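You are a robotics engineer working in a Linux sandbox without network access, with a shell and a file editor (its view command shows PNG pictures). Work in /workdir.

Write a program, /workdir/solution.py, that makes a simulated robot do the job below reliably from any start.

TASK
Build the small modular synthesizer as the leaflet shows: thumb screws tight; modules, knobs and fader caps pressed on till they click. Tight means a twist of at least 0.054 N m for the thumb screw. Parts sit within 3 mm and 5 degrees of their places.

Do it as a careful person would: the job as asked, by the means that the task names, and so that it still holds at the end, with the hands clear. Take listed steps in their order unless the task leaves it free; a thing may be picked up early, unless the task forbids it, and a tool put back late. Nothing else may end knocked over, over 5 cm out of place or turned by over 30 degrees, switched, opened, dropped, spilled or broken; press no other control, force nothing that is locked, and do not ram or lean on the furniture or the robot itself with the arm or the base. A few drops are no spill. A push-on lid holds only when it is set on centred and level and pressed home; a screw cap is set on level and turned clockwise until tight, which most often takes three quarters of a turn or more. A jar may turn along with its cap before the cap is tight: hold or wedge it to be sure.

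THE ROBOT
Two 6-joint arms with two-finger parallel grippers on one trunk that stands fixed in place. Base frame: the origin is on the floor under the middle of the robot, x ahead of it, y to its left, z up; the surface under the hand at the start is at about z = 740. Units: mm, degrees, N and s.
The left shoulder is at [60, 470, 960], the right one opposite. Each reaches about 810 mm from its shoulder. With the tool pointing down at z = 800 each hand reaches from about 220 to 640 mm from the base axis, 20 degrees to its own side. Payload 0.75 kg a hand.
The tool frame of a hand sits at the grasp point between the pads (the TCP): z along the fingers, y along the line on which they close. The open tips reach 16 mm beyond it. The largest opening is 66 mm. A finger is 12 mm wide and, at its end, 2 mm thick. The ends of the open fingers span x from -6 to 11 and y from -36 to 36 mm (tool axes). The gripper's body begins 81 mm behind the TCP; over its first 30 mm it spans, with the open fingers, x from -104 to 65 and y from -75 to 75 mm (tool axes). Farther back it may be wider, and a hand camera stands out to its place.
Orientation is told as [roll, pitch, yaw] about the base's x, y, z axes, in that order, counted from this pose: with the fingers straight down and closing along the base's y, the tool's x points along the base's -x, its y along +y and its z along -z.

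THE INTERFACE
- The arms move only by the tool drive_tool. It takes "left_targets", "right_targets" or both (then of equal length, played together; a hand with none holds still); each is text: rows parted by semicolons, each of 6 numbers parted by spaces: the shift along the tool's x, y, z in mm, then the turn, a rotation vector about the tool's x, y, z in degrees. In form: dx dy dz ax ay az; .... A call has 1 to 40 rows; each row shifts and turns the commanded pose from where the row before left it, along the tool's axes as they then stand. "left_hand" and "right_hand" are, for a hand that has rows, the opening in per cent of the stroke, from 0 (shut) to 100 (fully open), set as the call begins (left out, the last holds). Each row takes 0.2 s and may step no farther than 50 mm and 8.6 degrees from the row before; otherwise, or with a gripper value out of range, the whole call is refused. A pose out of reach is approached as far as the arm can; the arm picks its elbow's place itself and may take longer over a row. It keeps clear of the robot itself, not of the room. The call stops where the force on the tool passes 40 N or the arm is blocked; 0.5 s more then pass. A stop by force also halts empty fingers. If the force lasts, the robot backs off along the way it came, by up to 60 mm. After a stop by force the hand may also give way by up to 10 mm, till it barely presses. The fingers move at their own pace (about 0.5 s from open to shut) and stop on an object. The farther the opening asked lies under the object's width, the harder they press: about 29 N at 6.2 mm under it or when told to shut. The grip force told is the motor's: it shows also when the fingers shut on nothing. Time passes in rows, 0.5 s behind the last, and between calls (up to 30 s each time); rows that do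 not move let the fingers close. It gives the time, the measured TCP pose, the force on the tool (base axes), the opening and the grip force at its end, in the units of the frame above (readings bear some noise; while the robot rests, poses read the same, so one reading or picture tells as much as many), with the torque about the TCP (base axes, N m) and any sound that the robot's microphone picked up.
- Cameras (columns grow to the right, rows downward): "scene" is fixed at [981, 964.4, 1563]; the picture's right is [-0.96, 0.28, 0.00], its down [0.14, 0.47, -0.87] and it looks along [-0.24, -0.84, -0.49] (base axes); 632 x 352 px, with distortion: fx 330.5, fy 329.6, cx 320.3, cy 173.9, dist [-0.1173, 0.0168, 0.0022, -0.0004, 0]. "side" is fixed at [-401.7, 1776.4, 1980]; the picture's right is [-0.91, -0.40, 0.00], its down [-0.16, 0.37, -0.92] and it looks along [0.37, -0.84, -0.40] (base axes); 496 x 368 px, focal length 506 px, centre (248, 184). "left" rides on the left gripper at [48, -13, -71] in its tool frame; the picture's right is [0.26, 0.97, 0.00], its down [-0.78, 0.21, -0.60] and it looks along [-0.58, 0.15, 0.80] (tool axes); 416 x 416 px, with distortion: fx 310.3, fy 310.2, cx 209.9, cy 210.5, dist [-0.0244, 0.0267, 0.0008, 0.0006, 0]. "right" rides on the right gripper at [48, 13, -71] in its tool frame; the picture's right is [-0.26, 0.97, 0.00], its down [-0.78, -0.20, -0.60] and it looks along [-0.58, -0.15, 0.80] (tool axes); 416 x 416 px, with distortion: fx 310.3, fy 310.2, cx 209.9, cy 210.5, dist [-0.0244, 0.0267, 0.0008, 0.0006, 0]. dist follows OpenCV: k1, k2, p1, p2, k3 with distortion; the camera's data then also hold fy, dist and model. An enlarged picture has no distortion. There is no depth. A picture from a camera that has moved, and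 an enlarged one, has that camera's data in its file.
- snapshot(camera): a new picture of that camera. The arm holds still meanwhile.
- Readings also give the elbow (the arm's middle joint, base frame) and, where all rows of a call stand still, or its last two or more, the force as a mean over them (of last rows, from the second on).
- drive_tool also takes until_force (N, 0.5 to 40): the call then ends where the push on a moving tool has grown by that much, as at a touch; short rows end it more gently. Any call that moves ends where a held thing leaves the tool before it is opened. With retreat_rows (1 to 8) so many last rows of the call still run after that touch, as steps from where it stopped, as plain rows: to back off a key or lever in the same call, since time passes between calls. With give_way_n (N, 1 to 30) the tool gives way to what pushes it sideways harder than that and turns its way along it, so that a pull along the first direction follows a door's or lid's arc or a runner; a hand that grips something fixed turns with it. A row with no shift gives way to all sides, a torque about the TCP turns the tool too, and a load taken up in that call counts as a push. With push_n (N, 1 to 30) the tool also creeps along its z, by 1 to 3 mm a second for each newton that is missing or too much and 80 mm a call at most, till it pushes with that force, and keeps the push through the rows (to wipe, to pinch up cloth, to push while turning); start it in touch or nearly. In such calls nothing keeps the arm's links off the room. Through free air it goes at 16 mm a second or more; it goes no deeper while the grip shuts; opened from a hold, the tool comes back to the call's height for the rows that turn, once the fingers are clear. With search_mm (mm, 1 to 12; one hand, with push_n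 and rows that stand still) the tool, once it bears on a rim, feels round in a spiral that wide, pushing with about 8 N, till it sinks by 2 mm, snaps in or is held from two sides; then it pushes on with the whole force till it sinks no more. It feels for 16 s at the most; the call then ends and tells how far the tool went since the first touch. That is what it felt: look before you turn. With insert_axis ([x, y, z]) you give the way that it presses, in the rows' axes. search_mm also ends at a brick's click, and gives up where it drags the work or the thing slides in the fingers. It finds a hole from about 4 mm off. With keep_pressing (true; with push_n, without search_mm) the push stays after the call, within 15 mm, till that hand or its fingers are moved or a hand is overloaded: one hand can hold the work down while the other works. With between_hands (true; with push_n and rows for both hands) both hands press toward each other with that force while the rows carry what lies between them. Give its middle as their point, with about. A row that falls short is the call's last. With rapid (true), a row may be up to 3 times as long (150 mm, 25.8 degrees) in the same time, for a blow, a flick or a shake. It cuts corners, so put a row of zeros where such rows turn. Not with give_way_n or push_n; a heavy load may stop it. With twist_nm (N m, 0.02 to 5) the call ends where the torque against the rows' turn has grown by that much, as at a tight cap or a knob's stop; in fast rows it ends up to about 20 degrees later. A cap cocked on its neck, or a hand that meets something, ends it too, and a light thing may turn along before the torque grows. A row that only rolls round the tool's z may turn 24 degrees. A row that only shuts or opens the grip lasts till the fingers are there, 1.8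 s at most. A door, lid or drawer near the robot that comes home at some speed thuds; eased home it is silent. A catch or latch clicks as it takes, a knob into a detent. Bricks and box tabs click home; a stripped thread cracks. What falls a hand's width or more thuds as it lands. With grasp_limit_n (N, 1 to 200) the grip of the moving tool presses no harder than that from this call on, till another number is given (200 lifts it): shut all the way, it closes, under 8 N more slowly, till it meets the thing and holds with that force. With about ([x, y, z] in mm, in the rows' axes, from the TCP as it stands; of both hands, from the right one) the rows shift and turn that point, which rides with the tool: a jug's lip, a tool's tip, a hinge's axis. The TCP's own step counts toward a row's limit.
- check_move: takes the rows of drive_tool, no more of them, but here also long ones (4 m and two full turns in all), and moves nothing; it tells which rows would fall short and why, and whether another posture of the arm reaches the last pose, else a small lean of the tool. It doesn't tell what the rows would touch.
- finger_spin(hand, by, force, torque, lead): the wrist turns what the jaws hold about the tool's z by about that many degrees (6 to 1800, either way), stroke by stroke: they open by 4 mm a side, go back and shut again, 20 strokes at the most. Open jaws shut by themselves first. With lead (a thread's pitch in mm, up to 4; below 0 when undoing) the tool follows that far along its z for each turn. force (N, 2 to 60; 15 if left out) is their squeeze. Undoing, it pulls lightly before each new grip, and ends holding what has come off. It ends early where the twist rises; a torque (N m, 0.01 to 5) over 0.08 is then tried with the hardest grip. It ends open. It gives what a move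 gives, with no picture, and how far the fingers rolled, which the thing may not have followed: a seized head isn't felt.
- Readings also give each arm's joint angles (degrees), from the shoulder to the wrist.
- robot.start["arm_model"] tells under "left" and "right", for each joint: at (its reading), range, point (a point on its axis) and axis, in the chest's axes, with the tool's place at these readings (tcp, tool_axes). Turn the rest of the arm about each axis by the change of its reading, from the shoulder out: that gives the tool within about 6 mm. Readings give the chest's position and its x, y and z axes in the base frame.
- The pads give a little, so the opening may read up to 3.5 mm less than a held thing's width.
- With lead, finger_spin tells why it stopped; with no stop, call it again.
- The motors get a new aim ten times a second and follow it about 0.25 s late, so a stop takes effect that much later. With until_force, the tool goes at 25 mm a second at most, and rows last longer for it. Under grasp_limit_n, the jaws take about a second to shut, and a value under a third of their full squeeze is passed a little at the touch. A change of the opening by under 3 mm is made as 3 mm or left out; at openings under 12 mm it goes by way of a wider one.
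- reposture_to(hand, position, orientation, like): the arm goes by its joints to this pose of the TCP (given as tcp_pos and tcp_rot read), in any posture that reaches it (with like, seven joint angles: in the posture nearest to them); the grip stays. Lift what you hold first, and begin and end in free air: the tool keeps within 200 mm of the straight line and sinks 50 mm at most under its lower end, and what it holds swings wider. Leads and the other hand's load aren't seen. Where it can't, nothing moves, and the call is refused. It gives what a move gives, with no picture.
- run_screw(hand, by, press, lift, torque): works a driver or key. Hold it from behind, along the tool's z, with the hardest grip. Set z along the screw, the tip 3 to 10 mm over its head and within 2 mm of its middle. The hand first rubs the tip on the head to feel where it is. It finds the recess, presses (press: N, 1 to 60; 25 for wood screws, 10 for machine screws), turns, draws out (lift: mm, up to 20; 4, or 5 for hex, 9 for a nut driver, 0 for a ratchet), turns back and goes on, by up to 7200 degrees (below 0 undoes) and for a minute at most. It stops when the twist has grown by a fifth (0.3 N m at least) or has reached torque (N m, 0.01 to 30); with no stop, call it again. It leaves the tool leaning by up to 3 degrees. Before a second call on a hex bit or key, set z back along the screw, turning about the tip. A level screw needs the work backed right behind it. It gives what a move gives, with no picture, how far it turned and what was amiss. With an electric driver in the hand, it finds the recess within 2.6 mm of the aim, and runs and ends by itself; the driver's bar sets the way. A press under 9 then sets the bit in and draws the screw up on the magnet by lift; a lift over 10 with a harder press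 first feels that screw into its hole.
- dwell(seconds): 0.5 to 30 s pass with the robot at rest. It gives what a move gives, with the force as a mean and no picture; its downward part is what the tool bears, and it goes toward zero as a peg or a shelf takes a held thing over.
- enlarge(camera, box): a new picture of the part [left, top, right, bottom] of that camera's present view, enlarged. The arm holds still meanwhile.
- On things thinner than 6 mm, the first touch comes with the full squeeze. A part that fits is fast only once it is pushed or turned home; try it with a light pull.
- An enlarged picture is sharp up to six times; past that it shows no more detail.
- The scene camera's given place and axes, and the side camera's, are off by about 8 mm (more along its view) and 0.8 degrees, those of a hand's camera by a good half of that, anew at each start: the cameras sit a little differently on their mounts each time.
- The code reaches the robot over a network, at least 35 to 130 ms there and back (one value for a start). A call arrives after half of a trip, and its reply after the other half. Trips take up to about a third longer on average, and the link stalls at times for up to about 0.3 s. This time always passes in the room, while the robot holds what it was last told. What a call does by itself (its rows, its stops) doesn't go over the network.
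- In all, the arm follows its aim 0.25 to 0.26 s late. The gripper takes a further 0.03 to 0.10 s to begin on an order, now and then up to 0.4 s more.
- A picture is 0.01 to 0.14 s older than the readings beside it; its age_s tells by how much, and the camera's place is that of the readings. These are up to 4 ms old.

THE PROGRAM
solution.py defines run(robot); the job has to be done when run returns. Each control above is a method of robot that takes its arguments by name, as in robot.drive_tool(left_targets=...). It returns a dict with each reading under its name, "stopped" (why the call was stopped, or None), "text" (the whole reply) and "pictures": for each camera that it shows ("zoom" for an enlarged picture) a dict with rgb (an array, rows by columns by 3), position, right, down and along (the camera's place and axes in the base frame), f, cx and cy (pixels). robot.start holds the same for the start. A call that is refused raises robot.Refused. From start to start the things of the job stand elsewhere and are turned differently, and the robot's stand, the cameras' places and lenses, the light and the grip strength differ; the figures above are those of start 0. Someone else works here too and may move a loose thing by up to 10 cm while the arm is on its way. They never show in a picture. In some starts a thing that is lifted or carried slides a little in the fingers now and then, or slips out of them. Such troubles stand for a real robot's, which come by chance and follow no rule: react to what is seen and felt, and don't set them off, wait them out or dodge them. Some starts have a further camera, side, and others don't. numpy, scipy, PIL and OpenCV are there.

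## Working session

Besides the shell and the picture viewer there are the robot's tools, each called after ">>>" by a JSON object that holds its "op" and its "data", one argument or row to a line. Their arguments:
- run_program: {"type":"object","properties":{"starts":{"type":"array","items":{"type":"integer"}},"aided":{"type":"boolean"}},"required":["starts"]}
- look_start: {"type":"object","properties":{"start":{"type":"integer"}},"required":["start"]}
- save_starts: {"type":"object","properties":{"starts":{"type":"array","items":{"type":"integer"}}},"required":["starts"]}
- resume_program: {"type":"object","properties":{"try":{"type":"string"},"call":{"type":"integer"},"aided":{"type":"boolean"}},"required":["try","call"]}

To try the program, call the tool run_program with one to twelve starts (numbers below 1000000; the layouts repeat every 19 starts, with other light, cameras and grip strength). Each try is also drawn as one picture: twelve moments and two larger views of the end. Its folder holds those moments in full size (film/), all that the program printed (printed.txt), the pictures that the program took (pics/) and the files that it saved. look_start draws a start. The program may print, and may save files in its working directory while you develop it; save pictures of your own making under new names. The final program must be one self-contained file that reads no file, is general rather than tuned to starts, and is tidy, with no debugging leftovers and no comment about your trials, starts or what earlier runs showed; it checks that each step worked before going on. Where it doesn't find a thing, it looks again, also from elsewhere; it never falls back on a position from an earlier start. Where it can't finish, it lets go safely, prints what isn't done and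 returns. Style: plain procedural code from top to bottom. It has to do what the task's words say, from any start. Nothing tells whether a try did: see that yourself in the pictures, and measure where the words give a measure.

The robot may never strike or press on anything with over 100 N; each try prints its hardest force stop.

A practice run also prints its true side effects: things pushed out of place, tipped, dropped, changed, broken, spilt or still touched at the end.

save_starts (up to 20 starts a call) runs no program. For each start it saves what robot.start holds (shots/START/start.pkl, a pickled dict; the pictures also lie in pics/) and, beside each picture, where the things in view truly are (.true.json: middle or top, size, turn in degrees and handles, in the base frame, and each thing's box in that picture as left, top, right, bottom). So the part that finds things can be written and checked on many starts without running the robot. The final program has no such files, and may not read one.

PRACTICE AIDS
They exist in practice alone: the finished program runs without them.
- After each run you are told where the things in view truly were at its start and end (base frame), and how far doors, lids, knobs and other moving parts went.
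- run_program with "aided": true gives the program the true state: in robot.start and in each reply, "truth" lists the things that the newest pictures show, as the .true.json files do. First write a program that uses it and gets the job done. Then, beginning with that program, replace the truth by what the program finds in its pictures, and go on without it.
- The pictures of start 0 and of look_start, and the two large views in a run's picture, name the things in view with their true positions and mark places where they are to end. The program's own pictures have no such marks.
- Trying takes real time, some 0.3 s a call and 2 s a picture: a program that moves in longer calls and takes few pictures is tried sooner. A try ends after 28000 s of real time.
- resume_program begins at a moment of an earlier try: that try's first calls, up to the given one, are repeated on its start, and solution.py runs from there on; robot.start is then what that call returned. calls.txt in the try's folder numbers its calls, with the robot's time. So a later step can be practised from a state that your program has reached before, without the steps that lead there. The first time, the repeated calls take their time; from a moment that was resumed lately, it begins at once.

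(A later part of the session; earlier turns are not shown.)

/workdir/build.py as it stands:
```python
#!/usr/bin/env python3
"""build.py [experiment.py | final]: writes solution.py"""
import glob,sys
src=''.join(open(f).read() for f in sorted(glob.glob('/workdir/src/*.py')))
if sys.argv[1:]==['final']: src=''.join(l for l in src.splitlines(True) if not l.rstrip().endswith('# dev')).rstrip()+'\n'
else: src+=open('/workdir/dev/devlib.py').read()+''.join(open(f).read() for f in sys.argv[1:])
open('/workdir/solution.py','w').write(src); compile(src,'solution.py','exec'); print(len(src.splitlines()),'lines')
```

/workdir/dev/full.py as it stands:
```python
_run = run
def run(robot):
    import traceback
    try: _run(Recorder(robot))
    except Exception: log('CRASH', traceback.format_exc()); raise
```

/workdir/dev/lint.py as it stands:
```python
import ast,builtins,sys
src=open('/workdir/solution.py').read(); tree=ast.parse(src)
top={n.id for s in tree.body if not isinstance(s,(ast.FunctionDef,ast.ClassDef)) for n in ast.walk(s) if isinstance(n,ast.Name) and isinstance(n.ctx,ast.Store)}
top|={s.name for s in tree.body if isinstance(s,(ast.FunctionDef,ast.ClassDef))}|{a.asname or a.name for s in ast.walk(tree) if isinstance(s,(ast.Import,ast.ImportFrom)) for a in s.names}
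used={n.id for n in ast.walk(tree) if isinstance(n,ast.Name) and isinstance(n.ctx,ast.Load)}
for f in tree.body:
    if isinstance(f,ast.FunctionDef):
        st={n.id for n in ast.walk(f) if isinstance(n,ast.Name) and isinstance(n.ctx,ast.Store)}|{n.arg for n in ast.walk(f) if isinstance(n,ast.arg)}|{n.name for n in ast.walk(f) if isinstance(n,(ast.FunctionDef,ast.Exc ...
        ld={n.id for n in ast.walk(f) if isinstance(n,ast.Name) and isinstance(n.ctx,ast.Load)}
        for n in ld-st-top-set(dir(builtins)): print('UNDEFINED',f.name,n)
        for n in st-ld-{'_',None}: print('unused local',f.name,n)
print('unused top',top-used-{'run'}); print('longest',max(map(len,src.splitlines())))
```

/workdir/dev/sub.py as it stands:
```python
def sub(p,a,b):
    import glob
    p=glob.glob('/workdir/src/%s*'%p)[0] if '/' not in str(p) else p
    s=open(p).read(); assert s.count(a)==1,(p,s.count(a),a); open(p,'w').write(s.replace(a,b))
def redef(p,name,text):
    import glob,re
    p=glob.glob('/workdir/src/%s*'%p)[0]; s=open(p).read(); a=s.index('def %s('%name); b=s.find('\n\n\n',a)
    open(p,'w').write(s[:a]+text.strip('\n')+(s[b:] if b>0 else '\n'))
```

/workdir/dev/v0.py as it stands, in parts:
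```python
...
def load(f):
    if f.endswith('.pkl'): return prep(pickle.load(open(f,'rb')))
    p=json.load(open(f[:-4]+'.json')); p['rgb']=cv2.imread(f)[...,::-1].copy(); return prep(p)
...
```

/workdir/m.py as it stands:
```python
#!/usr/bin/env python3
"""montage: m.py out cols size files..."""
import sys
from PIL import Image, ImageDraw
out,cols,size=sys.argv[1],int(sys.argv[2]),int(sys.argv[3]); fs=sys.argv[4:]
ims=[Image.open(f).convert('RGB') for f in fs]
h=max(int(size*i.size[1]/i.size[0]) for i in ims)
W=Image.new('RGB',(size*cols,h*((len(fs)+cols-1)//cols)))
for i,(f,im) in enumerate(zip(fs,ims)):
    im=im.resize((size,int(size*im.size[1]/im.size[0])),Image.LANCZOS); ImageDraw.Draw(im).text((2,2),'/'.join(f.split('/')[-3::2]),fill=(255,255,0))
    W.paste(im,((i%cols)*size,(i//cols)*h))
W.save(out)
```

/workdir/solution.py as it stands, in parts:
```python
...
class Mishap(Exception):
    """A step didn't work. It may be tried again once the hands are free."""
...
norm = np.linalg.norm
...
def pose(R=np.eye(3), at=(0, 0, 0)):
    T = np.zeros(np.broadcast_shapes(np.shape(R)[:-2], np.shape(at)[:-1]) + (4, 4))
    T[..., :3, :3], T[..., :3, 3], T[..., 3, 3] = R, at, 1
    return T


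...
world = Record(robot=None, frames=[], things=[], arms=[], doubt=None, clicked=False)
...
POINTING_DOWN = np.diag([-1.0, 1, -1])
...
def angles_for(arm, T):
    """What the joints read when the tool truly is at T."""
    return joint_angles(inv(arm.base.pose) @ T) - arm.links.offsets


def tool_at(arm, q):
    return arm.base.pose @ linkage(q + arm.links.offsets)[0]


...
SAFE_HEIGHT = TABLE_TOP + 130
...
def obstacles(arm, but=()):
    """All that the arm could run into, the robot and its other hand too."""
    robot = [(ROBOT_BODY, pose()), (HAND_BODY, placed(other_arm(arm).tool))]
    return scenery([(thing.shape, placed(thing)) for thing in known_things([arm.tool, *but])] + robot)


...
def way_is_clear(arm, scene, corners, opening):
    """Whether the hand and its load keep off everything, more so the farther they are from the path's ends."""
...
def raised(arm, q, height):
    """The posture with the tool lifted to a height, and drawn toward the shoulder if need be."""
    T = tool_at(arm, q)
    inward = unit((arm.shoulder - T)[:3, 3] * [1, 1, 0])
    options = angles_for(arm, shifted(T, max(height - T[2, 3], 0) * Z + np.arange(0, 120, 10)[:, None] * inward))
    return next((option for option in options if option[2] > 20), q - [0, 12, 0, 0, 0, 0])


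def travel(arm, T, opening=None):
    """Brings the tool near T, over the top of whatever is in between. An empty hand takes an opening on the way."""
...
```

>>> {"op": "resume_program", "data": {
  "try": "033_start127",
  "call": 1683
}}

```text
start 127: the program ran to its end; ended at 2296 s after 4 calls; force stops 1, the hardest at 52 N; side effects: skiff case is still touched; picture: runs/034_start127/film.png
truly, at the start (base frame, mm): small synthesizer case middle [419.0, -81.0, 762.0], turned -90.0 degrees; walnut cheek middle [488.0, -355.0, 772.0], turned 0.0 degrees; walnut cheek middle [635.0, -302.0, 763.0], turned -178.0 degrees; oscillator module middle [376.0, 241.0, 773.0], turned 9.0 degrees; filter module middle [507.0, 262.0, 773.0], turned 9.0 degrees; envelope module middle [630.0, 339.0, 759.0], turned -142.0 degrees; mixer module middle [308.0, 230.0, 773.0], turned 9.0 degrees; output module middle [444.0, 252.0, 773.0], turned 9.0 degrees; thumb screw middle [455.0, -363.0, 755.0], turned 80.0 degrees; thumb screw middle [454.0, -285.0, 755.0], turned 68.0 degrees; thumb screw middle [404.0, -360.0, 755.0], turned -168.0 degrees; thumb screw middle [425.0, -391.0, 763.0], turned -90.0 degrees; thumb screw middle [406.0, -430.0, 756.0], turned -8.0 degrees; red topped knob middle [315.0, -330.0, 757.0], turned -90.0 degrees; red topped knob middle [370.0, -380.0, 757.0], turned -90.0 degrees; blue topped knob middle [365.0, -482.0, 748.0], turned 166.0 degrees
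truly, at the end (base frame, mm): small synthesizer case middle [368.0, -92.0, 762.0], turned -70.0 degrees; walnut cheek middle [416.0, -224.0, 771.0], turned -70.0 degrees; walnut cheek middle [321.0, 41.0, 771.0], turned 110.0 degrees; oscillator module middle [336.0, 0.0, 783.0], turned -70.0 degrees; filter module middle [354.0, -51.0, 783.0], turned -70.0 degrees; envelope module middle [370.0, -97.0, 783.0], turned -70.0 degrees; mixer module middle [386.0, -143.0, 783.0], turned -70.0 degrees; output module middle [403.0, -189.0, 783.0], turned -69.0 degrees; thumb screw middle [316.0, -116.0, 788.0], turned -11.0 degrees; thumb screw middle [349.0, -208.0, 788.0], turned -152.0 degrees; red topped knob middle [354.0, 7.0, 797.0], turned -45.0 degrees; red topped knob middle [322.0, -5.0, 797.0], turned -151.0 degrees; blue topped knob middle [340.0, -56.0, 797.0], turned 161.0 degrees; blue topped knob middle [372.0, -44.0, 797.0], turned -50.0 degrees; yellow topped knob middle [389.0, -90.0, 797.0], turned -130.0 degrees; white topped knob middle [407.0, -187.0, 797.0], turned -133.0 degrees
time: 2295.8
left_tcp_pos: [301.1, -155.0, 805.1]
left_tcp_rot: [0.3, -29.5, -84.9]
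left_ft_force: [6.8, -17.7, -1.4]
left_moment: [-0.22, -0.06, 0.05]
left_gripper_width: 25.6
left_grip_force: 0.0
left_joint angles: [66.3, 59.0, 0.0, 47.4, 12.2, 46.1, -24.9]
left_elbow: [176.0, 206.1, 1062.9]
right_tcp_pos: [329.9, -448.9, 973.8]
right_tcp_rot: [-0.6, -1.1, -2.2]
right_ft_force: [1.4, -0.1, 1.0]
right_moment: [-0.01, 0.17, -0.04]
right_gripper_width: 65.6
right_grip_force: 0.0
right_joint angles: [5.0, -14.7, 0.0, 122.6, -0.8, 71.1, 7.5]
right_elbow: [41.9, -472.0, 1264.9]
left joints allow a turn about the tool's z of: [150.0, -200.0]
chest position: [-0.1, -0.3, 960.2]
chest axes: [[1.0, 0.0, 0.0], [0.0, 1.0, 0.0], [0.0, 0.0, 1.0]]
stops so far: 1, the hardest at 52 N
stopped in row 21 (left hand): the force on the tool passed its limit at 52 N (the readings are from after the stop); the commanded pose is now the measured one
```

```bash
cd /workdir && cp final_033.py solution.py; ls runs | tail -2; ls runs/034*/pics | tail -8
```

```text
033_start132
034_start127
1754_scene.json
1754_scene.png
1755_zoom.json
1755_zoom.png
1756_left.json
1756_left.png
1757_right.json
1757_right.png
```

```bash
cd /workdir; python3 m.py /tmp/a.png 2 600 runs/034_start127/pics/1755_zoom.png runs/034_start127/pics/1756_left.png
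```

```text
(no output)
```

View /tmp/a.png

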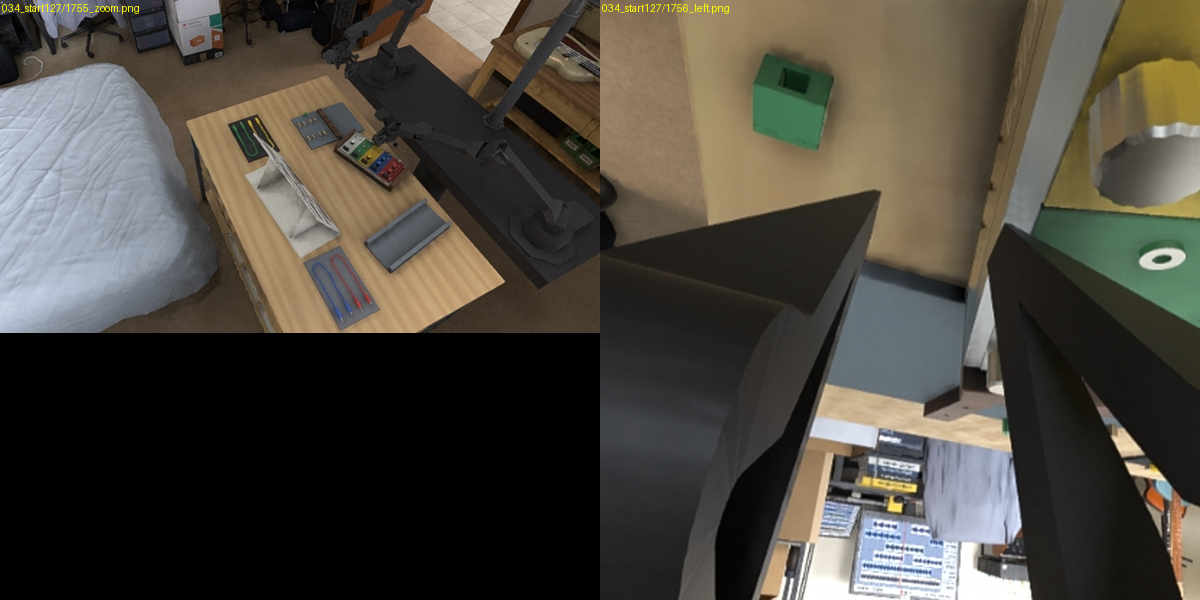

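```bash
cd /workdir && python3 - <<'E'
exec(open('dev/sub.py').read())
redef('55','travel','''def travel(arm, T, opening=None):
    """Brings the tool near T, over the top of whatever is in between. An empty hand takes an opening on the way.
    The joints don't keep in step in a wide swing, so that is finished before the hand comes down."""
    opening = None if arm.holds else opening
    start, goal, scene = arm.links.angles, angles_for(arm, T), obstacles(arm)
    if np.isnan(goal[2]):
        raise Mishap('a place is out of reach')
    ways = [[start, goal]] if abs(goal[0] - start[0]) < 6 else []
    ways += [[start, raised(arm, start, height), raised(arm, goal, height), goal] for height in SAFE_HEIGHT + np.array([-30, 10, 60, 120])]
    corners = next((way for way in ways if way_is_clear(arm, scene, way, max(arm.width, opening or 0))), ways[-1])
    for stretch in corners[:3], corners[2:]:
        stops = [b for a, b in zip(stretch, stretch[1:]) if norm(b - a) > 0.01]
        if stops or opening is not None:
            follow(arm, stops or stretch[-1:], opening)
        opening = None
''')
E
grep -n "= travel\|return travel" src/*.py; python3 build.py dev/full.py; cat > /tmp/q.py <<'E'
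import os,sys,pickle
os.environ['DEVLOG']='/tmp/q.txt'; os.chdir('/tmp')
exec(open('/workdir/solution.py').read())
def follow(arm,corners,opening=None,stride=42):
    print('  follow',[tool_at(arm,q)[:3,3].round().tolist() for q in corners],opening); arm.links.angles=corners[-1]
w,_=pickle.load(open('/tmp/w110.pkl','rb')); vars(world).update(vars(w))
arm=world.left
for p,o in (((400,100,800),20),((400,100,800),20),((400,100,800),None),((405,95,805),None),((330,450,970),66),((300,0,950),66),((320,-60,830),0)):
    print(p); travel(arm,pose(POINTING_DOWN,p),o)
print(norm(raised(arm,np.array([10,20,90,170,40,-175.]),0)-[10,20,90,170,40,-175.]))
E
python3 /tmp/q.py
```

```text
2238 lines
(400, 100, 800)
  follow [[400.0, 100.0, 840.0]] 20
  follow [[400.0, 100.0, 800.0]] None
(400, 100, 800)
  follow [[400.0, 100.0, 800.0]] 20
(400, 100, 800)
(405, 95, 805)
  follow [[405.0, 95.0, 805.0]] None
(330, 450, 970)
  follow [[405.0, 95.0, 840.0], [330.0, 450.0, 970.0]] 66
(300, 0, 950)
  follow [[300.0, 0.0, 950.0]] 66
(320, -60, 830)
  follow [[320.0, -60.0, 830.0]] 0
5.2934241614903995e-14
```

```bash
cd /workdir && rm -rf src_035 && cp -r src src_035; python3 build.py final && python3 dev/lint.py; cp solution.py final_035.py
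```

```text
2101 lines
unused top set()
longest 140
```

>>> {"op": "run_program", "data": {
  "starts": [133,134,135,136,140,141,142,143,146,147,149,150]
}}

```text
start 133: the program ran to its end; ended at 2234 s after 1663 calls; force stops 0; side effects: none; picture: runs/035_start133/film.png
truly, at the start (base frame, mm): small synthesizer case middle [456.0, 41.0, 762.0], turned -92.0 degrees; walnut cheek middle [438.0, -255.0, 772.0], turned 0.0 degrees; walnut cheek middle [498.0, -255.0, 772.0], turned 0.0 degrees; oscillator module middle [329.0, 330.0, 773.0], turned 0.0 degrees; filter module middle [462.0, 330.0, 773.0], turned 0.0 degrees; envelope module middle [526.0, 330.0, 773.0], turned 0.0 degrees; mixer module middle [260.0, 330.0, 773.0], turned 0.0 degrees; output module middle [398.0, 330.0, 773.0], turned 0.0 degrees; thumb screw middle [408.0, -211.0, 755.0], turned 62.0 degrees; thumb screw middle [352.0, -325.0, 755.0], turned 138.0 degrees; thumb screw middle [375.0, -255.0, 763.0], turned -90.0 degrees; thumb screw middle [375.0, -291.0, 763.0], turned -90.0 degrees; thumb screw middle [406.0, -294.0, 755.0], turned 37.0 degrees; red topped knob middle [265.0, -230.0, 757.0], turned -90.0 degrees; red topped knob middle [320.0, -280.0, 757.0], turned -90.0 degrees; blue topped knob middle [339.0, -368.0, 748.0], turned 80.0 degrees
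truly, at the end (base frame, mm): small synthesizer case middle [451.0, 41.0, 762.0], turned -93.0 degrees; walnut cheek middle [444.0, -99.0, 771.0], turned 87.0 degrees; walnut cheek middle [458.0, 182.0, 771.0], turned 87.0 degrees; oscillator module middle [456.0, 139.0, 783.0], turned -92.0 degrees; filter module middle [453.0, 85.0, 783.0], turned -93.0 degrees; envelope module middle [450.0, 36.0, 783.0], turned -93.0 degrees; mixer module middle [448.0, -12.0, 783.0], turned -93.0 degrees; output module middle [445.0, -61.0, 783.0], turned -93.0 degrees; thumb screw middle [393.0, 39.0, 788.0], turned -131.0 degrees; thumb screw middle [388.0, -58.0, 788.0], turned -130.0 degrees; thumb screw middle [399.0, 142.0, 788.0], turned -124.0 degrees; thumb screw middle [396.0, 88.0, 788.0], turned 126.0 degrees; thumb screw middle [391.0, -9.0, 788.0], turned 169.0 degrees; red topped knob middle [476.0, 138.0, 797.0], turned 172.0 degrees; red topped knob middle [442.0, 140.0, 797.0], turned -158.0 degrees; blue topped knob middle [439.0, 86.0, 797.0], turned -103.0 degrees
The synthesizer is built.

start 134: the program ran to its end; ended at 2322 s after 1706 calls; force stops 0; side effects: none; picture: runs/035_start134/film.png
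truly, at the start (base frame, mm): small synthesizer case middle [474.0, 35.0, 762.0], turned -78.0 degrees; walnut cheek middle [538.0, -255.0, 772.0], turned 0.0 degrees; walnut cheek middle [694.0, -315.0, 763.0], turned -9.0 degrees; oscillator module middle [429.0, 310.0, 773.0], turned 0.0 degrees; filter module middle [562.0, 310.0, 773.0], turned 0.0 degrees; envelope module middle [626.0, 310.0, 773.0], turned 0.0 degrees; mixer module middle [360.0, 310.0, 773.0], turned 0.0 degrees; output module middle [498.0, 310.0, 773.0], turned 0.0 degrees; thumb screw middle [511.0, -299.0, 756.0], turned 99.0 degrees; thumb screw middle [475.0, -219.0, 763.0], turned -90.0 degrees; thumb screw middle [475.0, -255.0, 763.0], turned -90.0 degrees; thumb screw middle [475.0, -291.0, 763.0], turned -90.0 degrees; thumb screw middle [509.0, -201.0, 756.0], turned -77.0 degrees; red topped knob middle [365.0, -230.0, 757.0], turned -90.0 degrees; red topped knob middle [443.0, -271.0, 757.0], turned -56.0 degrees; blue topped knob middle [589.0, -368.0, 748.0], turned 15.0 degrees
truly, at the end (base frame, mm): small synthesizer case middle [468.0, 33.0, 762.0], turned -77.0 degrees; walnut cheek middle [500.0, -104.0, 771.0], turned -77.0 degrees; walnut cheek middle [438.0, 170.0, 771.0], turned -77.0 degrees; oscillator module middle [447.0, 128.0, 783.0], turned -77.0 degrees; filter module middle [459.0, 76.0, 783.0], turned -77.0 degrees; envelope module middle [469.0, 28.0, 783.0], turned -77.0 degrees; mixer module middle [480.0, -20.0, 783.0], turned -76.0 degrees; output module middle [491.0, -67.0, 783.0], turned -76.0 degrees; thumb screw middle [436.0, -80.0, 788.0], turned 51.0 degrees; thumb screw middle [391.0, 115.0, 788.0], turned -125.0 degrees; thumb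 screw middle [403.0, 63.0, 788.0], turned -124.0 degrees; thumb screw middle [414.0, 15.0, 788.0], turned 143.0 degrees; thumb screw middle [425.0, -32.0, 788.0], turned -10.0 degrees; red topped knob middle [466.0, 132.0, 797.0], turned 4.0 degrees; red topped knob middle [433.0, 125.0, 797.0], turned 52.0 degrees; blue topped knob middle [445.0, 73.0, 797.0], turned -179.0 degrees
The synthesizer is built.

start 135: the program ran to its end; ended at 2573 s after 1998 calls; force stops 1, the hardest at 42 N; side effects: none; picture: runs/035_start135/film.png
truly, at the start (base frame, mm): small synthesizer case middle [520.0, 35.0, 762.0], turned -74.0 degrees; walnut cheek middle [538.0, -255.0, 772.0], turned 0.0 degrees; walnut cheek middle [680.0, -264.0, 768.0], turned 104.0 degrees; oscillator module middle [429.0, 328.0, 773.0], turned 1.0 degrees; filter module middle [562.0, 331.0, 773.0], turned 1.0 degrees; envelope module middle [625.0, 332.0, 773.0], turned 1.0 degrees; mixer module middle [360.0, 326.0, 773.0], turned 1.0 degrees; output module middle [498.0, 329.0, 773.0], turned 1.0 degrees; thumb screw middle [505.0, -213.0, 755.0], turned -9.0 degrees; thumb screw middle [475.0, -219.0, 763.0], turned -90.0 degrees; thumb screw middle [504.0, -249.0, 755.0], turned 54.0 degrees; thumb screw middle [475.0, -291.0, 763.0], turned -90.0 degrees; thumb screw middle [503.0, -337.0, 755.0], turned 42.0 degrees; red topped knob middle [356.0, -322.0, 757.0], turned 177.0 degrees; red topped knob middle [430.0, -284.0, 757.0], turned 42.0 degrees; blue topped knob middle [571.0, -256.0, 757.0], turned -166.0 degrees
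truly, at the end (base frame, mm): small synthesizer case middle [517.0, 32.0, 762.0], turned -73.0 degrees; walnut cheek middle [557.0, -102.0, 771.0], turned -73.0 degrees; walnut cheek middle [476.0, 167.0, 771.0], turned -73.0 degrees; oscillator module middle [488.0, 125.0, 783.0], turned -73.0 degrees; filter module middle [504.0, 74.0, 783.0], turned -73.0 degrees; envelope module middle [518.0, 27.0, 783.0], turned -73.0 degrees; mixer module middle [532.0, -20.0, 783.0], turned -73.0 degrees; output module middle [546.0, -66.0, 783.0], turned -73.0 degrees; thumb screw middle [464.0, 11.0, 788.0], turned -40.0 degrees; thumb screw middle [434.0, 109.0, 788.0], turned -95.0 degrees; thumb screw middle [478.0, -36.0, 788.0], turned -94.0 degrees; thumb screw middle [449.0, 57.0, 788.0], turned -138.0 degrees; thumb screw middle [492.0, -83.0, 788.0], turned 154.0 degrees; red topped knob middle [475.0, 121.0, 797.0], turned 147.0 degrees; red topped knob middle [508.0, 131.0, 797.0], turned 8.0 degrees; blue topped knob middle [491.0, 70.0, 797.0], turned -146.0 degrees
Mishap: the cap isn't fast
Mishap: the cap isn't fast
Mishap: the cap isn't fast
Mishap: the cap isn't fast
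Mishap: the cap isn't fast
Mishap: the cap isn't fast
Mishap: the cap isn't fast
Mishap: the cap isn't fast
Mishap: the cap isn't fast
Mishap: stopped in row 3 (right hand): the force on the tool passed its limit at 42 N (the readings are from after the stop); the commanded pose is now the measured one
Not done: cap

start 136: the program ran to its end; ended at 2328 s after 1730 calls; force stops 0; side effects: none; picture: runs/035_start136/film.png
truly, at the start (base frame, mm): small synthesizer case middle [426.0, -7.0, 762.0], turned -100.0 degrees; walnut cheek middle [488.0, -305.0, 772.0], turned 0.0 degrees; walnut cheek middle [631.0, -373.0, 763.0], turned -26.0 degrees; oscillator module middle [377.0, 292.0, 773.0], turned 7.0 degrees; filter module middle [509.0, 308.0, 773.0], turned 7.0 degrees; envelope module middle [629.0, 380.0, 761.0], turned -11.0 degrees; mixer module middle [309.0, 283.0, 773.0], turned 7.0 degrees; output module middle [446.0, 300.0, 773.0], turned 7.0 degrees; thumb screw middle [457.0, -239.0, 756.0], turned 158.0 degrees; thumb screw middle [425.0, -269.0, 763.0], turned -90.0 degrees; thumb screw middle [452.0, -315.0, 756.0], turned 55.0 degrees; thumb screw middle [457.0, -366.0, 756.0], turned 74.0 degrees; thumb screw middle [403.0, -328.0, 756.0], turned 87.0 degrees; red topped knob middle [565.0, -418.0, 748.0], turned 101.0 degrees; red topped knob middle [370.0, -330.0, 757.0], turned -90.0 degrees; blue topped knob middle [315.0, -380.0, 757.0], turned -90.0 degrees
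truly, at the end (base frame, mm): small synthesizer case middle [421.0, -9.0, 762.0], turned -100.0 degrees; walnut cheek middle [398.0, -147.0, 771.0], turned 80.0 degrees; walnut cheek middle [445.0, 130.0, 771.0], turned -100.0 degrees; oscillator module middle [437.0, 88.0, 783.0], turned -100.0 degrees; filter module middle [428.0, 35.0, 783.0], turned -100.0 degrees; envelope module middle [420.0, -13.0, 783.0], turned -99.0 degrees; mixer module middle [412.0, -62.0, 783.0], turned -99.0 degrees; output module middle [404.0, -110.0, 783.0], turned -99.0 degrees; thumb screw middle [372.0, 44.0, 788.0], turned -78.0 degrees; thumb screw middle [381.0, 97.0, 788.0], turned -99.0 degrees; thumb screw middle [364.0, -4.0, 788.0], turned -89.0 degrees; thumb screw middle [356.0, -52.0, 788.0], turned -33.0 degrees; thumb screw middle [348.0, -100.0, 788.0], turned -137.0 degrees; red topped knob middle [424.0, 90.0, 797.0], turned 170.0 degrees; red topped knob middle [457.0, 84.0, 797.0], turned 171.0 degrees; blue topped knob middle [415.0, 37.0, 796.0], turned 159.0 degrees
Mishap: the screw couldn't be grasped where it lay
The synthesizer is built.

start 140: the program ran to its end; ended at 2174 s after 1699 calls; force stops 0; side effects: none; picture: runs/035_start140/film.png
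truly, at the start (base frame, mm): small synthesizer case middle [433.0, 38.0, 762.0], turned -81.0 degrees; walnut cheek middle [438.0, -255.0, 772.0], turned 0.0 degrees; walnut cheek middle [598.0, -295.0, 751.0], turned 0.0 degrees; oscillator module middle [337.0, 329.0, 773.0], turned 5.0 degrees; filter module middle [470.0, 340.0, 773.0], turned 5.0 degrees; envelope module middle [592.0, 367.0, 763.0], turned 155.0 degrees; mixer module middle [269.0, 324.0, 773.0], turned 5.0 degrees; output module middle [406.0, 335.0, 773.0], turned 5.0 degrees; thumb screw middle [405.0, -305.0, 755.0], turned -3.0 degrees; thumb screw middle [375.0, -219.0, 763.0], turned -90.0 degrees; thumb screw middle [375.0, -255.0, 763.0], turned -90.0 degrees; thumb screw middle [375.0, -291.0, 763.0], turned -90.0 degrees; yellow topped knob middle [320.0, -330.0, 757.0], turned -90.0 degrees; knob board middle [380.0, -255.0, 750.0], turned -90.0 degrees; module holder middle [403.0, 335.0, 757.0], turned 5.0 degrees; synthesizer leaflet middle [718.0, 46.0, 873.0], turned -86.0 degrees
truly, at the end (base frame, mm): small synthesizer case middle [429.0, 37.0, 762.0], turned -81.0 degrees; walnut cheek middle [453.0, -102.0, 771.0], turned -80.0 degrees; walnut cheek middle [406.0, 176.0, 771.0], turned -80.0 degrees; oscillator module middle [413.0, 133.0, 783.0], turned -81.0 degrees; filter module middle [422.0, 80.0, 783.0], turned -80.0 degrees; envelope module middle [430.0, 32.0, 783.0], turned -80.0 degrees; mixer module middle [438.0, -16.0, 783.0], turned -80.0 degrees; output module middle [446.0, -64.0, 783.0], turned -81.0 degrees; thumb screw middle [390.0, -74.0, 788.0], turned -40.0 degrees; thumb screw middle [366.0, 71.0, 788.0], turned -178.0 degrees; thumb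 screw middle [374.0, 23.0, 788.0], turned -154.0 degrees; thumb screw middle [382.0, -26.0, 788.0], turned -25.0 degrees; red topped knob middle [433.0, 136.0, 797.0], turned -136.0 degrees; red topped knob middle [400.0, 131.0, 797.0], turned 32.0 degrees; blue topped knob middle [408.0, 78.0, 797.0], turned 152.0 degrees; blue topped knob middle [442.0, 83.0, 797.0], turned 106.0 degrees
The synthesizer is built.

start 141: the program ran to its end; ended at 2307 s after 1687 calls; force stops 0; side effects: none; picture: runs/035_start141/film.png
truly, at the start (base frame, mm): small synthesizer case middle [433.0, 43.0, 762.0], turned -99.0 degrees; walnut cheek middle [438.0, -255.0, 772.0], turned 0.0 degrees; walnut cheek middle [545.0, -314.0, 769.0], turned 152.0 degrees; oscillator module middle [324.0, 329.0, 773.0], turned -7.0 degrees; filter module middle [456.0, 313.0, 773.0], turned -7.0 degrees; envelope module middle [599.0, 339.0, 759.0], turned 128.0 degrees; mixer module middle [255.0, 337.0, 773.0], turned -7.0 degrees; output module middle [392.0, 321.0, 773.0], turned -7.0 degrees; thumb screw middle [408.0, -180.0, 755.0], turned -151.0 degrees; thumb screw middle [403.0, -252.0, 755.0], turned -74.0 degrees; thumb screw middle [403.0, -289.0, 755.0], turned -105.0 degrees; thumb screw middle [350.0, -213.0, 755.0], turned -37.0 degrees; thumb screw middle [375.0, -327.0, 763.0], turned -90.0 degrees; red topped knob middle [417.0, -350.0, 757.0], turned -116.0 degrees; red topped knob middle [320.0, -280.0, 757.0], turned -90.0 degrees; blue topped knob middle [286.0, -180.0, 757.0], turned -138.0 degrees
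truly, at the end (base frame, mm): small synthesizer case middle [430.0, 43.0, 762.0], turned -99.0 degrees; walnut cheek middle [408.0, -96.0, 771.0], turned 81.0 degrees; walnut cheek middle [452.0, 182.0, 771.0], turned -99.0 degrees; oscillator module middle [445.0, 139.0, 783.0], turned -99.0 degrees; filter module middle [437.0, 86.0, 783.0], turned -99.0 degrees; envelope module middle [429.0, 38.0, 783.0], turned -99.0 degrees; mixer module middle [421.0, -10.0, 783.0], turned -98.0 degrees; output module middle [414.0, -59.0, 783.0], turned -99.0 degrees; thumb screw middle [380.0, 95.0, 788.0], turned 180.0 degrees; thumb screw middle [365.0, -1.0, 788.0], turned 151.0 degrees; thumb screw middle [357.0, -50.0, 788.0], turned -91.0 degrees; thumb screw middle [373.0, 47.0, 788.0], turned 44.0 degrees; thumb screw middle [389.0, 148.0, 788.0], turned -106.0 degrees; red topped knob middle [431.0, 141.0, 797.0], turned 29.0 degrees; red topped knob middle [465.0, 136.0, 797.0], turned 174.0 degrees; blue topped knob middle [423.0, 88.0, 797.0], turned -60.0 degrees
Mishap: the grasp of the screw failed
The synthesizer is built.

start 142: the program ran to its end; ended at 2537 s after 1951 calls; force stops 0; side effects: none; picture: runs/035_start142/film.png
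truly, at the start (base frame, mm): small synthesizer case middle [492.0, 144.0, 762.0], turned -87.0 degrees; walnut cheek middle [488.0, -155.0, 772.0], turned 0.0 degrees; walnut cheek middle [621.0, -158.0, 763.0], turned 15.0 degrees; oscillator module middle [376.0, 406.0, 773.0], turned 3.0 degrees; filter module middle [508.0, 412.0, 773.0], turned 3.0 degrees; envelope module middle [596.0, 512.0, 759.0], turned -88.0 degrees; mixer module middle [307.0, 403.0, 773.0], turned 3.0 degrees; output module middle [444.0, 409.0, 773.0], turned 3.0 degrees; thumb screw middle [446.0, -76.0, 756.0], turned 155.0 degrees; thumb screw middle [455.0, -216.0, 756.0], turned -131.0 degrees; thumb screw middle [457.0, -116.0, 756.0], turned -141.0 degrees; thumb screw middle [425.0, -191.0, 763.0], turned -90.0 degrees; thumb screw middle [425.0, -227.0, 763.0], turned -90.0 degrees; red topped knob middle [302.0, -154.0, 757.0], turned 0.0 degrees; red topped knob middle [370.0, -180.0, 757.0], turned -90.0 degrees; blue topped knob middle [310.0, -264.0, 748.0], turned 106.0 degrees
truly, at the end (base frame, mm): small synthesizer case middle [483.0, 147.0, 762.0], turned -87.0 degrees; walnut cheek middle [491.0, 7.0, 771.0], turned -87.0 degrees; walnut cheek middle [476.0, 287.0, 771.0], turned 93.0 degrees; oscillator module middle [478.0, 245.0, 783.0], turned -87.0 degrees; filter module middle [481.0, 191.0, 783.0], turned -87.0 degrees; envelope module middle [483.0, 142.0, 783.0], turned -87.0 degrees; mixer module middle [486.0, 93.0, 783.0], turned -87.0 degrees; output module middle [489.0, 45.0, 783.0], turned -87.0 degrees; thumb screw middle [429.0, 90.0, 788.0], turned -40.0 degrees; thumb screw middle [426.0, 139.0, 788.0], turned -109.0 degrees; thumb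 screw middle [424.0, 188.0, 788.0], turned -2.0 degrees; red topped knob middle [498.0, 245.0, 797.0], turned 160.0 degrees; red topped knob middle [464.0, 244.0, 797.0], turned 72.0 degrees; blue topped knob middle [467.0, 190.0, 797.0], turned -61.0 degrees; blue topped knob middle [501.0, 192.0, 797.0], turned 38.0 degrees; yellow topped knob middle [503.0, 143.0, 797.0], turned -71.0 degrees
Mishap: the screw couldn't be grasped where it lay
The synthesizer is built.

start 143: the program ran to its end; ended at 2532 s after 1940 calls; force stops 0; side effects: none; picture: runs/035_start143/film.png
truly, at the start (base frame, mm): small synthesizer case middle [420.0, 124.0, 762.0], turned -91.0 degrees; walnut cheek middle [488.0, -155.0, 772.0], turned 0.0 degrees; walnut cheek middle [624.0, -81.0, 763.0], turned 0.0 degrees; oscillator module middle [378.0, 467.0, 773.0], turned -6.0 degrees; filter module middle [510.0, 453.0, 773.0], turned -6.0 degrees; envelope module middle [645.0, 466.0, 759.0], turned 111.0 degrees; mixer module middle [310.0, 475.0, 773.0], turned -6.0 degrees; output module middle [447.0, 460.0, 773.0], turned -6.0 degrees; thumb screw middle [425.0, -83.0, 763.0], turned -90.0 degrees; thumb screw middle [425.0, -119.0, 763.0], turned -90.0 degrees; thumb screw middle [457.0, -119.0, 756.0], turned 55.0 degrees; thumb screw middle [425.0, -191.0, 763.0], turned -90.0 degrees; thumb screw middle [444.0, -227.0, 756.0], turned -123.0 degrees; red topped knob middle [370.0, -180.0, 757.0], turned -90.0 degrees; blue topped knob middle [299.0, -227.0, 757.0], turned -178.0 degrees; blue topped knob middle [370.0, -80.0, 757.0], turned -90.0 degrees
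truly, at the end (base frame, mm): small synthesizer case middle [413.0, 130.0, 762.0], turned -91.0 degrees; walnut cheek middle [411.0, -10.0, 771.0], turned 89.0 degrees; walnut cheek middle [415.0, 271.0, 771.0], turned 89.0 degrees; oscillator module middle [414.0, 228.0, 783.0], turned -91.0 degrees; filter module middle [414.0, 174.0, 783.0], turned -91.0 degrees; envelope module middle [413.0, 125.0, 783.0], turned -91.0 degrees; mixer module middle [412.0, 77.0, 783.0], turned -91.0 degrees; output module middle [411.0, 28.0, 783.0], turned -91.0 degrees; thumb screw middle [357.0, 175.0, 788.0], turned -29.0 degrees; thumb screw middle [355.0, 77.0, 788.0], turned -51.0 degrees; thumb screw middle [356.0, 126.0, 788.0], turned -102.0 degrees; red topped knob middle [434.0, 228.0, 797.0], turned 170.0 degrees; red topped knob middle [401.0, 228.0, 797.0], turned -160.0 degrees; blue topped knob middle [400.0, 174.0, 797.0], turned 90.0 degrees; blue topped knob middle [434.0, 174.0, 797.0], turned -11.0 degrees; yellow topped knob middle [433.0, 125.0, 797.0], turned 4.0 degrees
Mishap: the screw couldn't be grasped where it lay
Mishap: the screw couldn't be grasped where it lay
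Mishap: the screw isn't on its seat
The synthesizer is built.

start 146: the program ran to its end; ended at 2591 s after 1828 calls; force stops 0; side effects: none; picture: runs/035_start146/film.png
truly, at the start (base frame, mm): small synthesizer case middle [419.0, -81.0, 762.0], turned -90.0 degrees; walnut cheek middle [488.0, -355.0, 772.0], turned 0.0 degrees; walnut cheek middle [635.0, -302.0, 763.0], turned -178.0 degrees; oscillator module middle [376.0, 241.0, 773.0], turned 9.0 degrees; filter module middle [507.0, 262.0, 773.0], turned 9.0 degrees; envelope module middle [630.0, 339.0, 759.0], turned -142.0 degrees; mixer module middle [308.0, 230.0, 773.0], turned 9.0 degrees; output module middle [444.0, 252.0, 773.0], turned 9.0 degrees; thumb screw middle [455.0, -363.0, 755.0], turned 80.0 degrees; thumb screw middle [454.0, -285.0, 755.0], turned 68.0 degrees; thumb screw middle [404.0, -360.0, 755.0], turned -168.0 degrees; thumb screw middle [425.0, -391.0, 763.0], turned -90.0 degrees; thumb screw middle [406.0, -430.0, 756.0], turned -8.0 degrees; red topped knob middle [315.0, -330.0, 757.0], turned -90.0 degrees; red topped knob middle [370.0, -380.0, 757.0], turned -90.0 degrees; blue topped knob middle [365.0, -482.0, 748.0], turned 166.0 degrees
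truly, at the end (base frame, mm): small synthesizer case middle [418.0, -85.0, 762.0], turned -87.0 degrees; walnut cheek middle [424.0, -225.0, 771.0], turned -88.0 degrees; walnut cheek middle [412.0, 55.0, 771.0], turned -88.0 degrees; oscillator module middle [413.0, 13.0, 783.0], turned -87.0 degrees; filter module middle [416.0, -41.0, 783.0], turned -87.0 degrees; envelope module middle [418.0, -90.0, 783.0], turned -87.0 degrees; mixer module middle [420.0, -139.0, 783.0], turned -88.0 degrees; output module middle [422.0, -188.0, 783.0], turned -88.0 degrees; thumb screw middle [361.0, -93.0, 788.0], turned 84.0 degrees; thumb screw middle [359.0, -44.0, 788.0], turned -95.0 degrees; thumb screw middle [363.0, -141.0, 789.0], turned 133.0 degrees; thumb screw middle [356.0, 10.0, 788.0], turned -52.0 degrees; thumb screw middle [365.0, -190.0, 788.0], turned 39.0 degrees; red topped knob middle [433.0, 13.0, 796.0], turned -171.0 degrees; red topped knob middle [399.0, 12.0, 796.0], turned -72.0 degrees; blue topped knob middle [402.0, -42.0, 797.0], turned 162.0 degrees
Mishap: the green module isn't fast
Mishap: the screw couldn't be grasped where it lay
Mishap: the screw couldn't be grasped where it lay
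Mishap: the screw couldn't be grasped where it lay
The synthesizer is built.

start 147: the program ran to its end; ended at 2164 s after 1615 calls; force stops 0; side effects: none; picture: runs/035_start147/film.png
truly, at the start (base frame, mm): small synthesizer case middle [399.0, -8.0, 762.0], turned -116.0 degrees; walnut cheek middle [438.0, -305.0, 772.0], turned 0.0 degrees; walnut cheek middle [556.0, -353.0, 769.0], turned -128.0 degrees; oscillator module middle [327.0, 267.0, 773.0], turned 6.0 degrees; filter module middle [459.0, 281.0, 773.0], turned 6.0 degrees; envelope module middle [597.0, 352.0, 759.0], turned 147.0 degrees; mixer module middle [258.0, 259.0, 773.0], turned 6.0 degrees; output module middle [395.0, 274.0, 773.0], turned 6.0 degrees; thumb screw middle [404.0, -271.0, 755.0], turned -110.0 degrees; thumb screw middle [403.0, -223.0, 755.0], turned -19.0 degrees; thumb screw middle [346.0, -237.0, 755.0], turned -102.0 degrees; thumb screw middle [375.0, -377.0, 763.0], turned -90.0 degrees; red topped knob middle [265.0, -280.0, 757.0], turned -90.0 degrees; red topped knob middle [320.0, -330.0, 757.0], turned -90.0 degrees; blue topped knob middle [320.0, -230.0, 757.0], turned -90.0 degrees; yellow topped knob middle [320.0, -380.0, 757.0], turned -90.0 degrees
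truly, at the end (base frame, mm): small synthesizer case middle [396.0, -12.0, 762.0], turned -114.0 degrees; walnut cheek middle [338.0, -140.0, 771.0], turned 66.0 degrees; walnut cheek middle [454.0, 116.0, 771.0], turned -115.0 degrees; oscillator module middle [436.0, 77.0, 783.0], turned -114.0 degrees; filter module middle [414.0, 28.0, 783.0], turned -114.0 degrees; envelope module middle [394.0, -17.0, 783.0], turned -113.0 degrees; mixer module middle [374.0, -61.0, 783.0], turned -114.0 degrees; output module middle [354.0, -106.0, 783.0], turned -114.0 degrees; thumb screw middle [302.0, -82.0, 788.0], turned 72.0 degrees; thumb screw middle [384.0, 100.0, 788.0], turned 20.0 degrees; thumb screw middle [322.0, -38.0, 788.0], turned 12.0 degrees; thumb screw middle [342.0, 7.0, 788.0], turned -76.0 degrees; thumb screw middle [362.0, 51.0, 788.0], turned 174.0 degrees; red topped knob middle [455.0, 69.0, 797.0], turned 18.0 degrees; red topped knob middle [424.0, 82.0, 797.0], turned -41.0 degrees; blue topped knob middle [401.0, 33.0, 797.0], turned 42.0 degrees
Mishap: the blue module slipped out of the fingers
The synthesizer is built.

start 149: the program ran to its end; ended at 2182 s after 1664 calls; force stops 0; side effects: none; picture: runs/035_start149/film.png
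truly, at the start (base frame, mm): small synthesizer case middle [498.0, -10.0, 762.0], turned -97.0 degrees; walnut cheek middle [488.0, -305.0, 772.0], turned 0.0 degrees; walnut cheek middle [652.0, -310.0, 763.0], turned -162.0 degrees; oscillator module middle [384.0, 270.0, 773.0], turned 4.0 degrees; filter module middle [516.0, 279.0, 773.0], turned 4.0 degrees; envelope module middle [580.0, 284.0, 773.0], turned 4.0 degrees; mixer module middle [315.0, 265.0, 773.0], turned 4.0 degrees; output module middle [453.0, 275.0, 773.0], turned 4.0 degrees; thumb screw middle [449.0, -230.0, 756.0], turned -173.0 degrees; thumb screw middle [425.0, -269.0, 763.0], turned -90.0 degrees; thumb screw middle [459.0, -344.0, 756.0], turned -70.0 degrees; thumb screw middle [425.0, -341.0, 763.0], turned -90.0 degrees; thumb screw middle [450.0, -387.0, 756.0], turned 129.0 degrees; red topped knob middle [315.0, -280.0, 757.0], turned -90.0 degrees; red topped knob middle [370.0, -330.0, 757.0], turned -90.0 degrees; blue topped knob middle [370.0, -230.0, 757.0], turned -90.0 degrees
truly, at the end (base frame, mm): small synthesizer case middle [493.0, -9.0, 762.0], turned -97.0 degrees; walnut cheek middle [476.0, -148.0, 771.0], turned -97.0 degrees; walnut cheek middle [510.0, 130.0, 771.0], turned -97.0 degrees; oscillator module middle [504.0, 88.0, 783.0], turned -97.0 degrees; filter module middle [498.0, 34.0, 783.0], turned -97.0 degrees; envelope module middle [492.0, -14.0, 783.0], turned -97.0 degrees; mixer module middle [486.0, -62.0, 783.0], turned -97.0 degrees; output module middle [480.0, -111.0, 783.0], turned -97.0 degrees; thumb screw middle [435.0, -7.0, 788.0], turned -139.0 degrees; thumb screw middle [448.0, 95.0, 788.0], turned -85.0 degrees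; thumb screw middle [430.0, -56.0, 788.0], turned -74.0 degrees; thumb screw middle [441.0, 41.0, 788.0], turned 124.0 degrees; thumb screw middle [424.0, -104.0, 788.0], turned -104.0 degrees; red topped knob middle [524.0, 85.0, 797.0], turned 151.0 degrees; red topped knob middle [490.0, 90.0, 797.0], turned -12.0 degrees; blue topped knob middle [484.0, 36.0, 797.0], turned 19.0 degrees
The synthesizer is built.

start 150: the program ran to its end; ended at 2781 s after 2036 calls; force stops 1, the hardest at 40 N; side effects: none; picture: runs/035_start150/film.png
truly, at the start (base frame, mm): small synthesizer case middle [420.0, -11.0, 762.0], turned -97.0 degrees; walnut cheek middle [438.0, -305.0, 772.0], turned 0.0 degrees; walnut cheek middle [571.0, -286.0, 748.0], turned -9.0 degrees; oscillator module middle [329.0, 279.0, 773.0], turned 15.0 degrees; filter module middle [457.0, 314.0, 773.0], turned 15.0 degrees; envelope module middle [519.0, 331.0, 773.0], turned 15.0 degrees; mixer module middle [262.0, 261.0, 773.0], turned 15.0 degrees; output module middle [395.0, 297.0, 773.0], turned 15.0 degrees; green fader cap middle [429.0, -421.0, 748.0], turned -95.0 degrees; knob board middle [380.0, -305.0, 750.0], turned -90.0 degrees; module holder middle [392.0, 296.0, 757.0], turned 15.0 degrees; yellow patch lead middle [691.0, -360.0, 748.0]; yellow plug middle [671.0, -466.0, 751.0], turned 0.0 degrees; black cable mat middle [730.0, -385.0, 742.0], turned -90.0 degrees; yellow plug middle [711.0, -466.0, 751.0], turned 0.0 degrees; synthesizer leaflet middle [706.0, -22.0, 873.0], turned -91.0 degrees
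truly, at the end (base frame, mm): small synthesizer case middle [415.0, -15.0, 762.0], turned -97.0 degrees; walnut cheek middle [399.0, -154.0, 771.0], turned 83.0 degrees; walnut cheek middle [432.0, 125.0, 771.0], turned -97.0 degrees; oscillator module middle [426.0, 82.0, 783.0], turned -97.0 degrees; filter module middle [420.0, 29.0, 783.0], turned -97.0 degrees; envelope module middle [414.0, -20.0, 783.0], turned -96.0 degrees; mixer module middle [409.0, -68.0, 783.0], turned -97.0 degrees; output module middle [403.0, -117.0, 783.0], turned -96.0 degrees; thumb screw middle [346.0, -110.0, 788.0], turned 149.0 degrees; thumb screw middle [352.0, -62.0, 788.0], turned 60.0 degrees; thumb screw middle [364.0, 35.0, 788.0], turned -30.0 degrees; thumb screw middle [358.0, -13.0, 788.0], turned -131.0 degrees; thumb screw middle [370.0, 89.0, 788.0], turned -121.0 degrees; red topped knob middle [413.0, 84.0, 797.0], turned -58.0 degrees; red topped knob middle [446.0, 80.0, 797.0], turned 62.0 degrees; blue topped knob middle [406.0, 30.0, 797.0], turned -143.0 degrees
Mishap: the green module slipped out of the fingers
Mishap: the grasp of the screw failed
Mishap: stopped in row 2 (right hand): the force on the tool passed its limit at 40 N (the readings are from after the stop); the commanded pose is now the measured one
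Mishap: stopped in row 1 (right hand): the held thing left the tool; the commanded pose is now the measured one
Mishap: the screw couldn't be grasped where it lay
Mishap: the white knob couldn't be grasped where it lay
The synthesizer is built.
```

```bash
cd /workdir
ls runs/035_start135; cat runs/035_start135/printed.txt; ls runs/035_start135/pics | sort -V | tail -40 | tr '\n' ' '; wc -l solution.py; python3 m.py /tmp/a.png 4 416 $(for s in 133 134 135 136 140 141 142 143 146 147 149 150; do ls runs/035_start$s/pics/*.png | sort -V | tail -1; done)
```

```text
calls.txt
film
film.png
pics
printed.txt
solution.py
Mishap: the cap isn't fast
Mishap: the cap isn't fast
Mishap: the cap isn't fast
Mishap: the cap isn't fast
Mishap: the cap isn't fast
Mishap: the cap isn't fast
Mishap: the cap isn't fast
Mishap: the cap isn't fast
Mishap: the cap isn't fast
Mishap: stopped in row 3 (right hand): the force on the tool passed its limit at 42 N (the readings are from after the stop); the commanded pose is now the measured one
Not done: cap
1864_right.json 1864_right.png 1884_zoom.json 1884_zoom.png 1886_zoom.json 1886_zoom.png 1888_right.json 1888_right.png 1903_right.json 1903_right.png 1924_zoom.json 1924_zoom.png 1926_zoom.json 1926_zoom.png 1928_right.json 1928_right.png 1944_right.json 1944_right.png 1964_zoom.json 1964_zoom.png 1966_zoom.json 1966_zoom.png 1969_right.json 1969_right.png 1984_right.json 1984_right.png 2004_zoom.json 2004_zoom.png 2006_zoom.json 2006_zoom.png 2008_right.json 2008_right.png 2023_right.json 2023_right.png 2042_left.json 2042_left.png 2048_right.json 2048_right.png 2069_left.json 2069_left.png 2101 solution.py
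```

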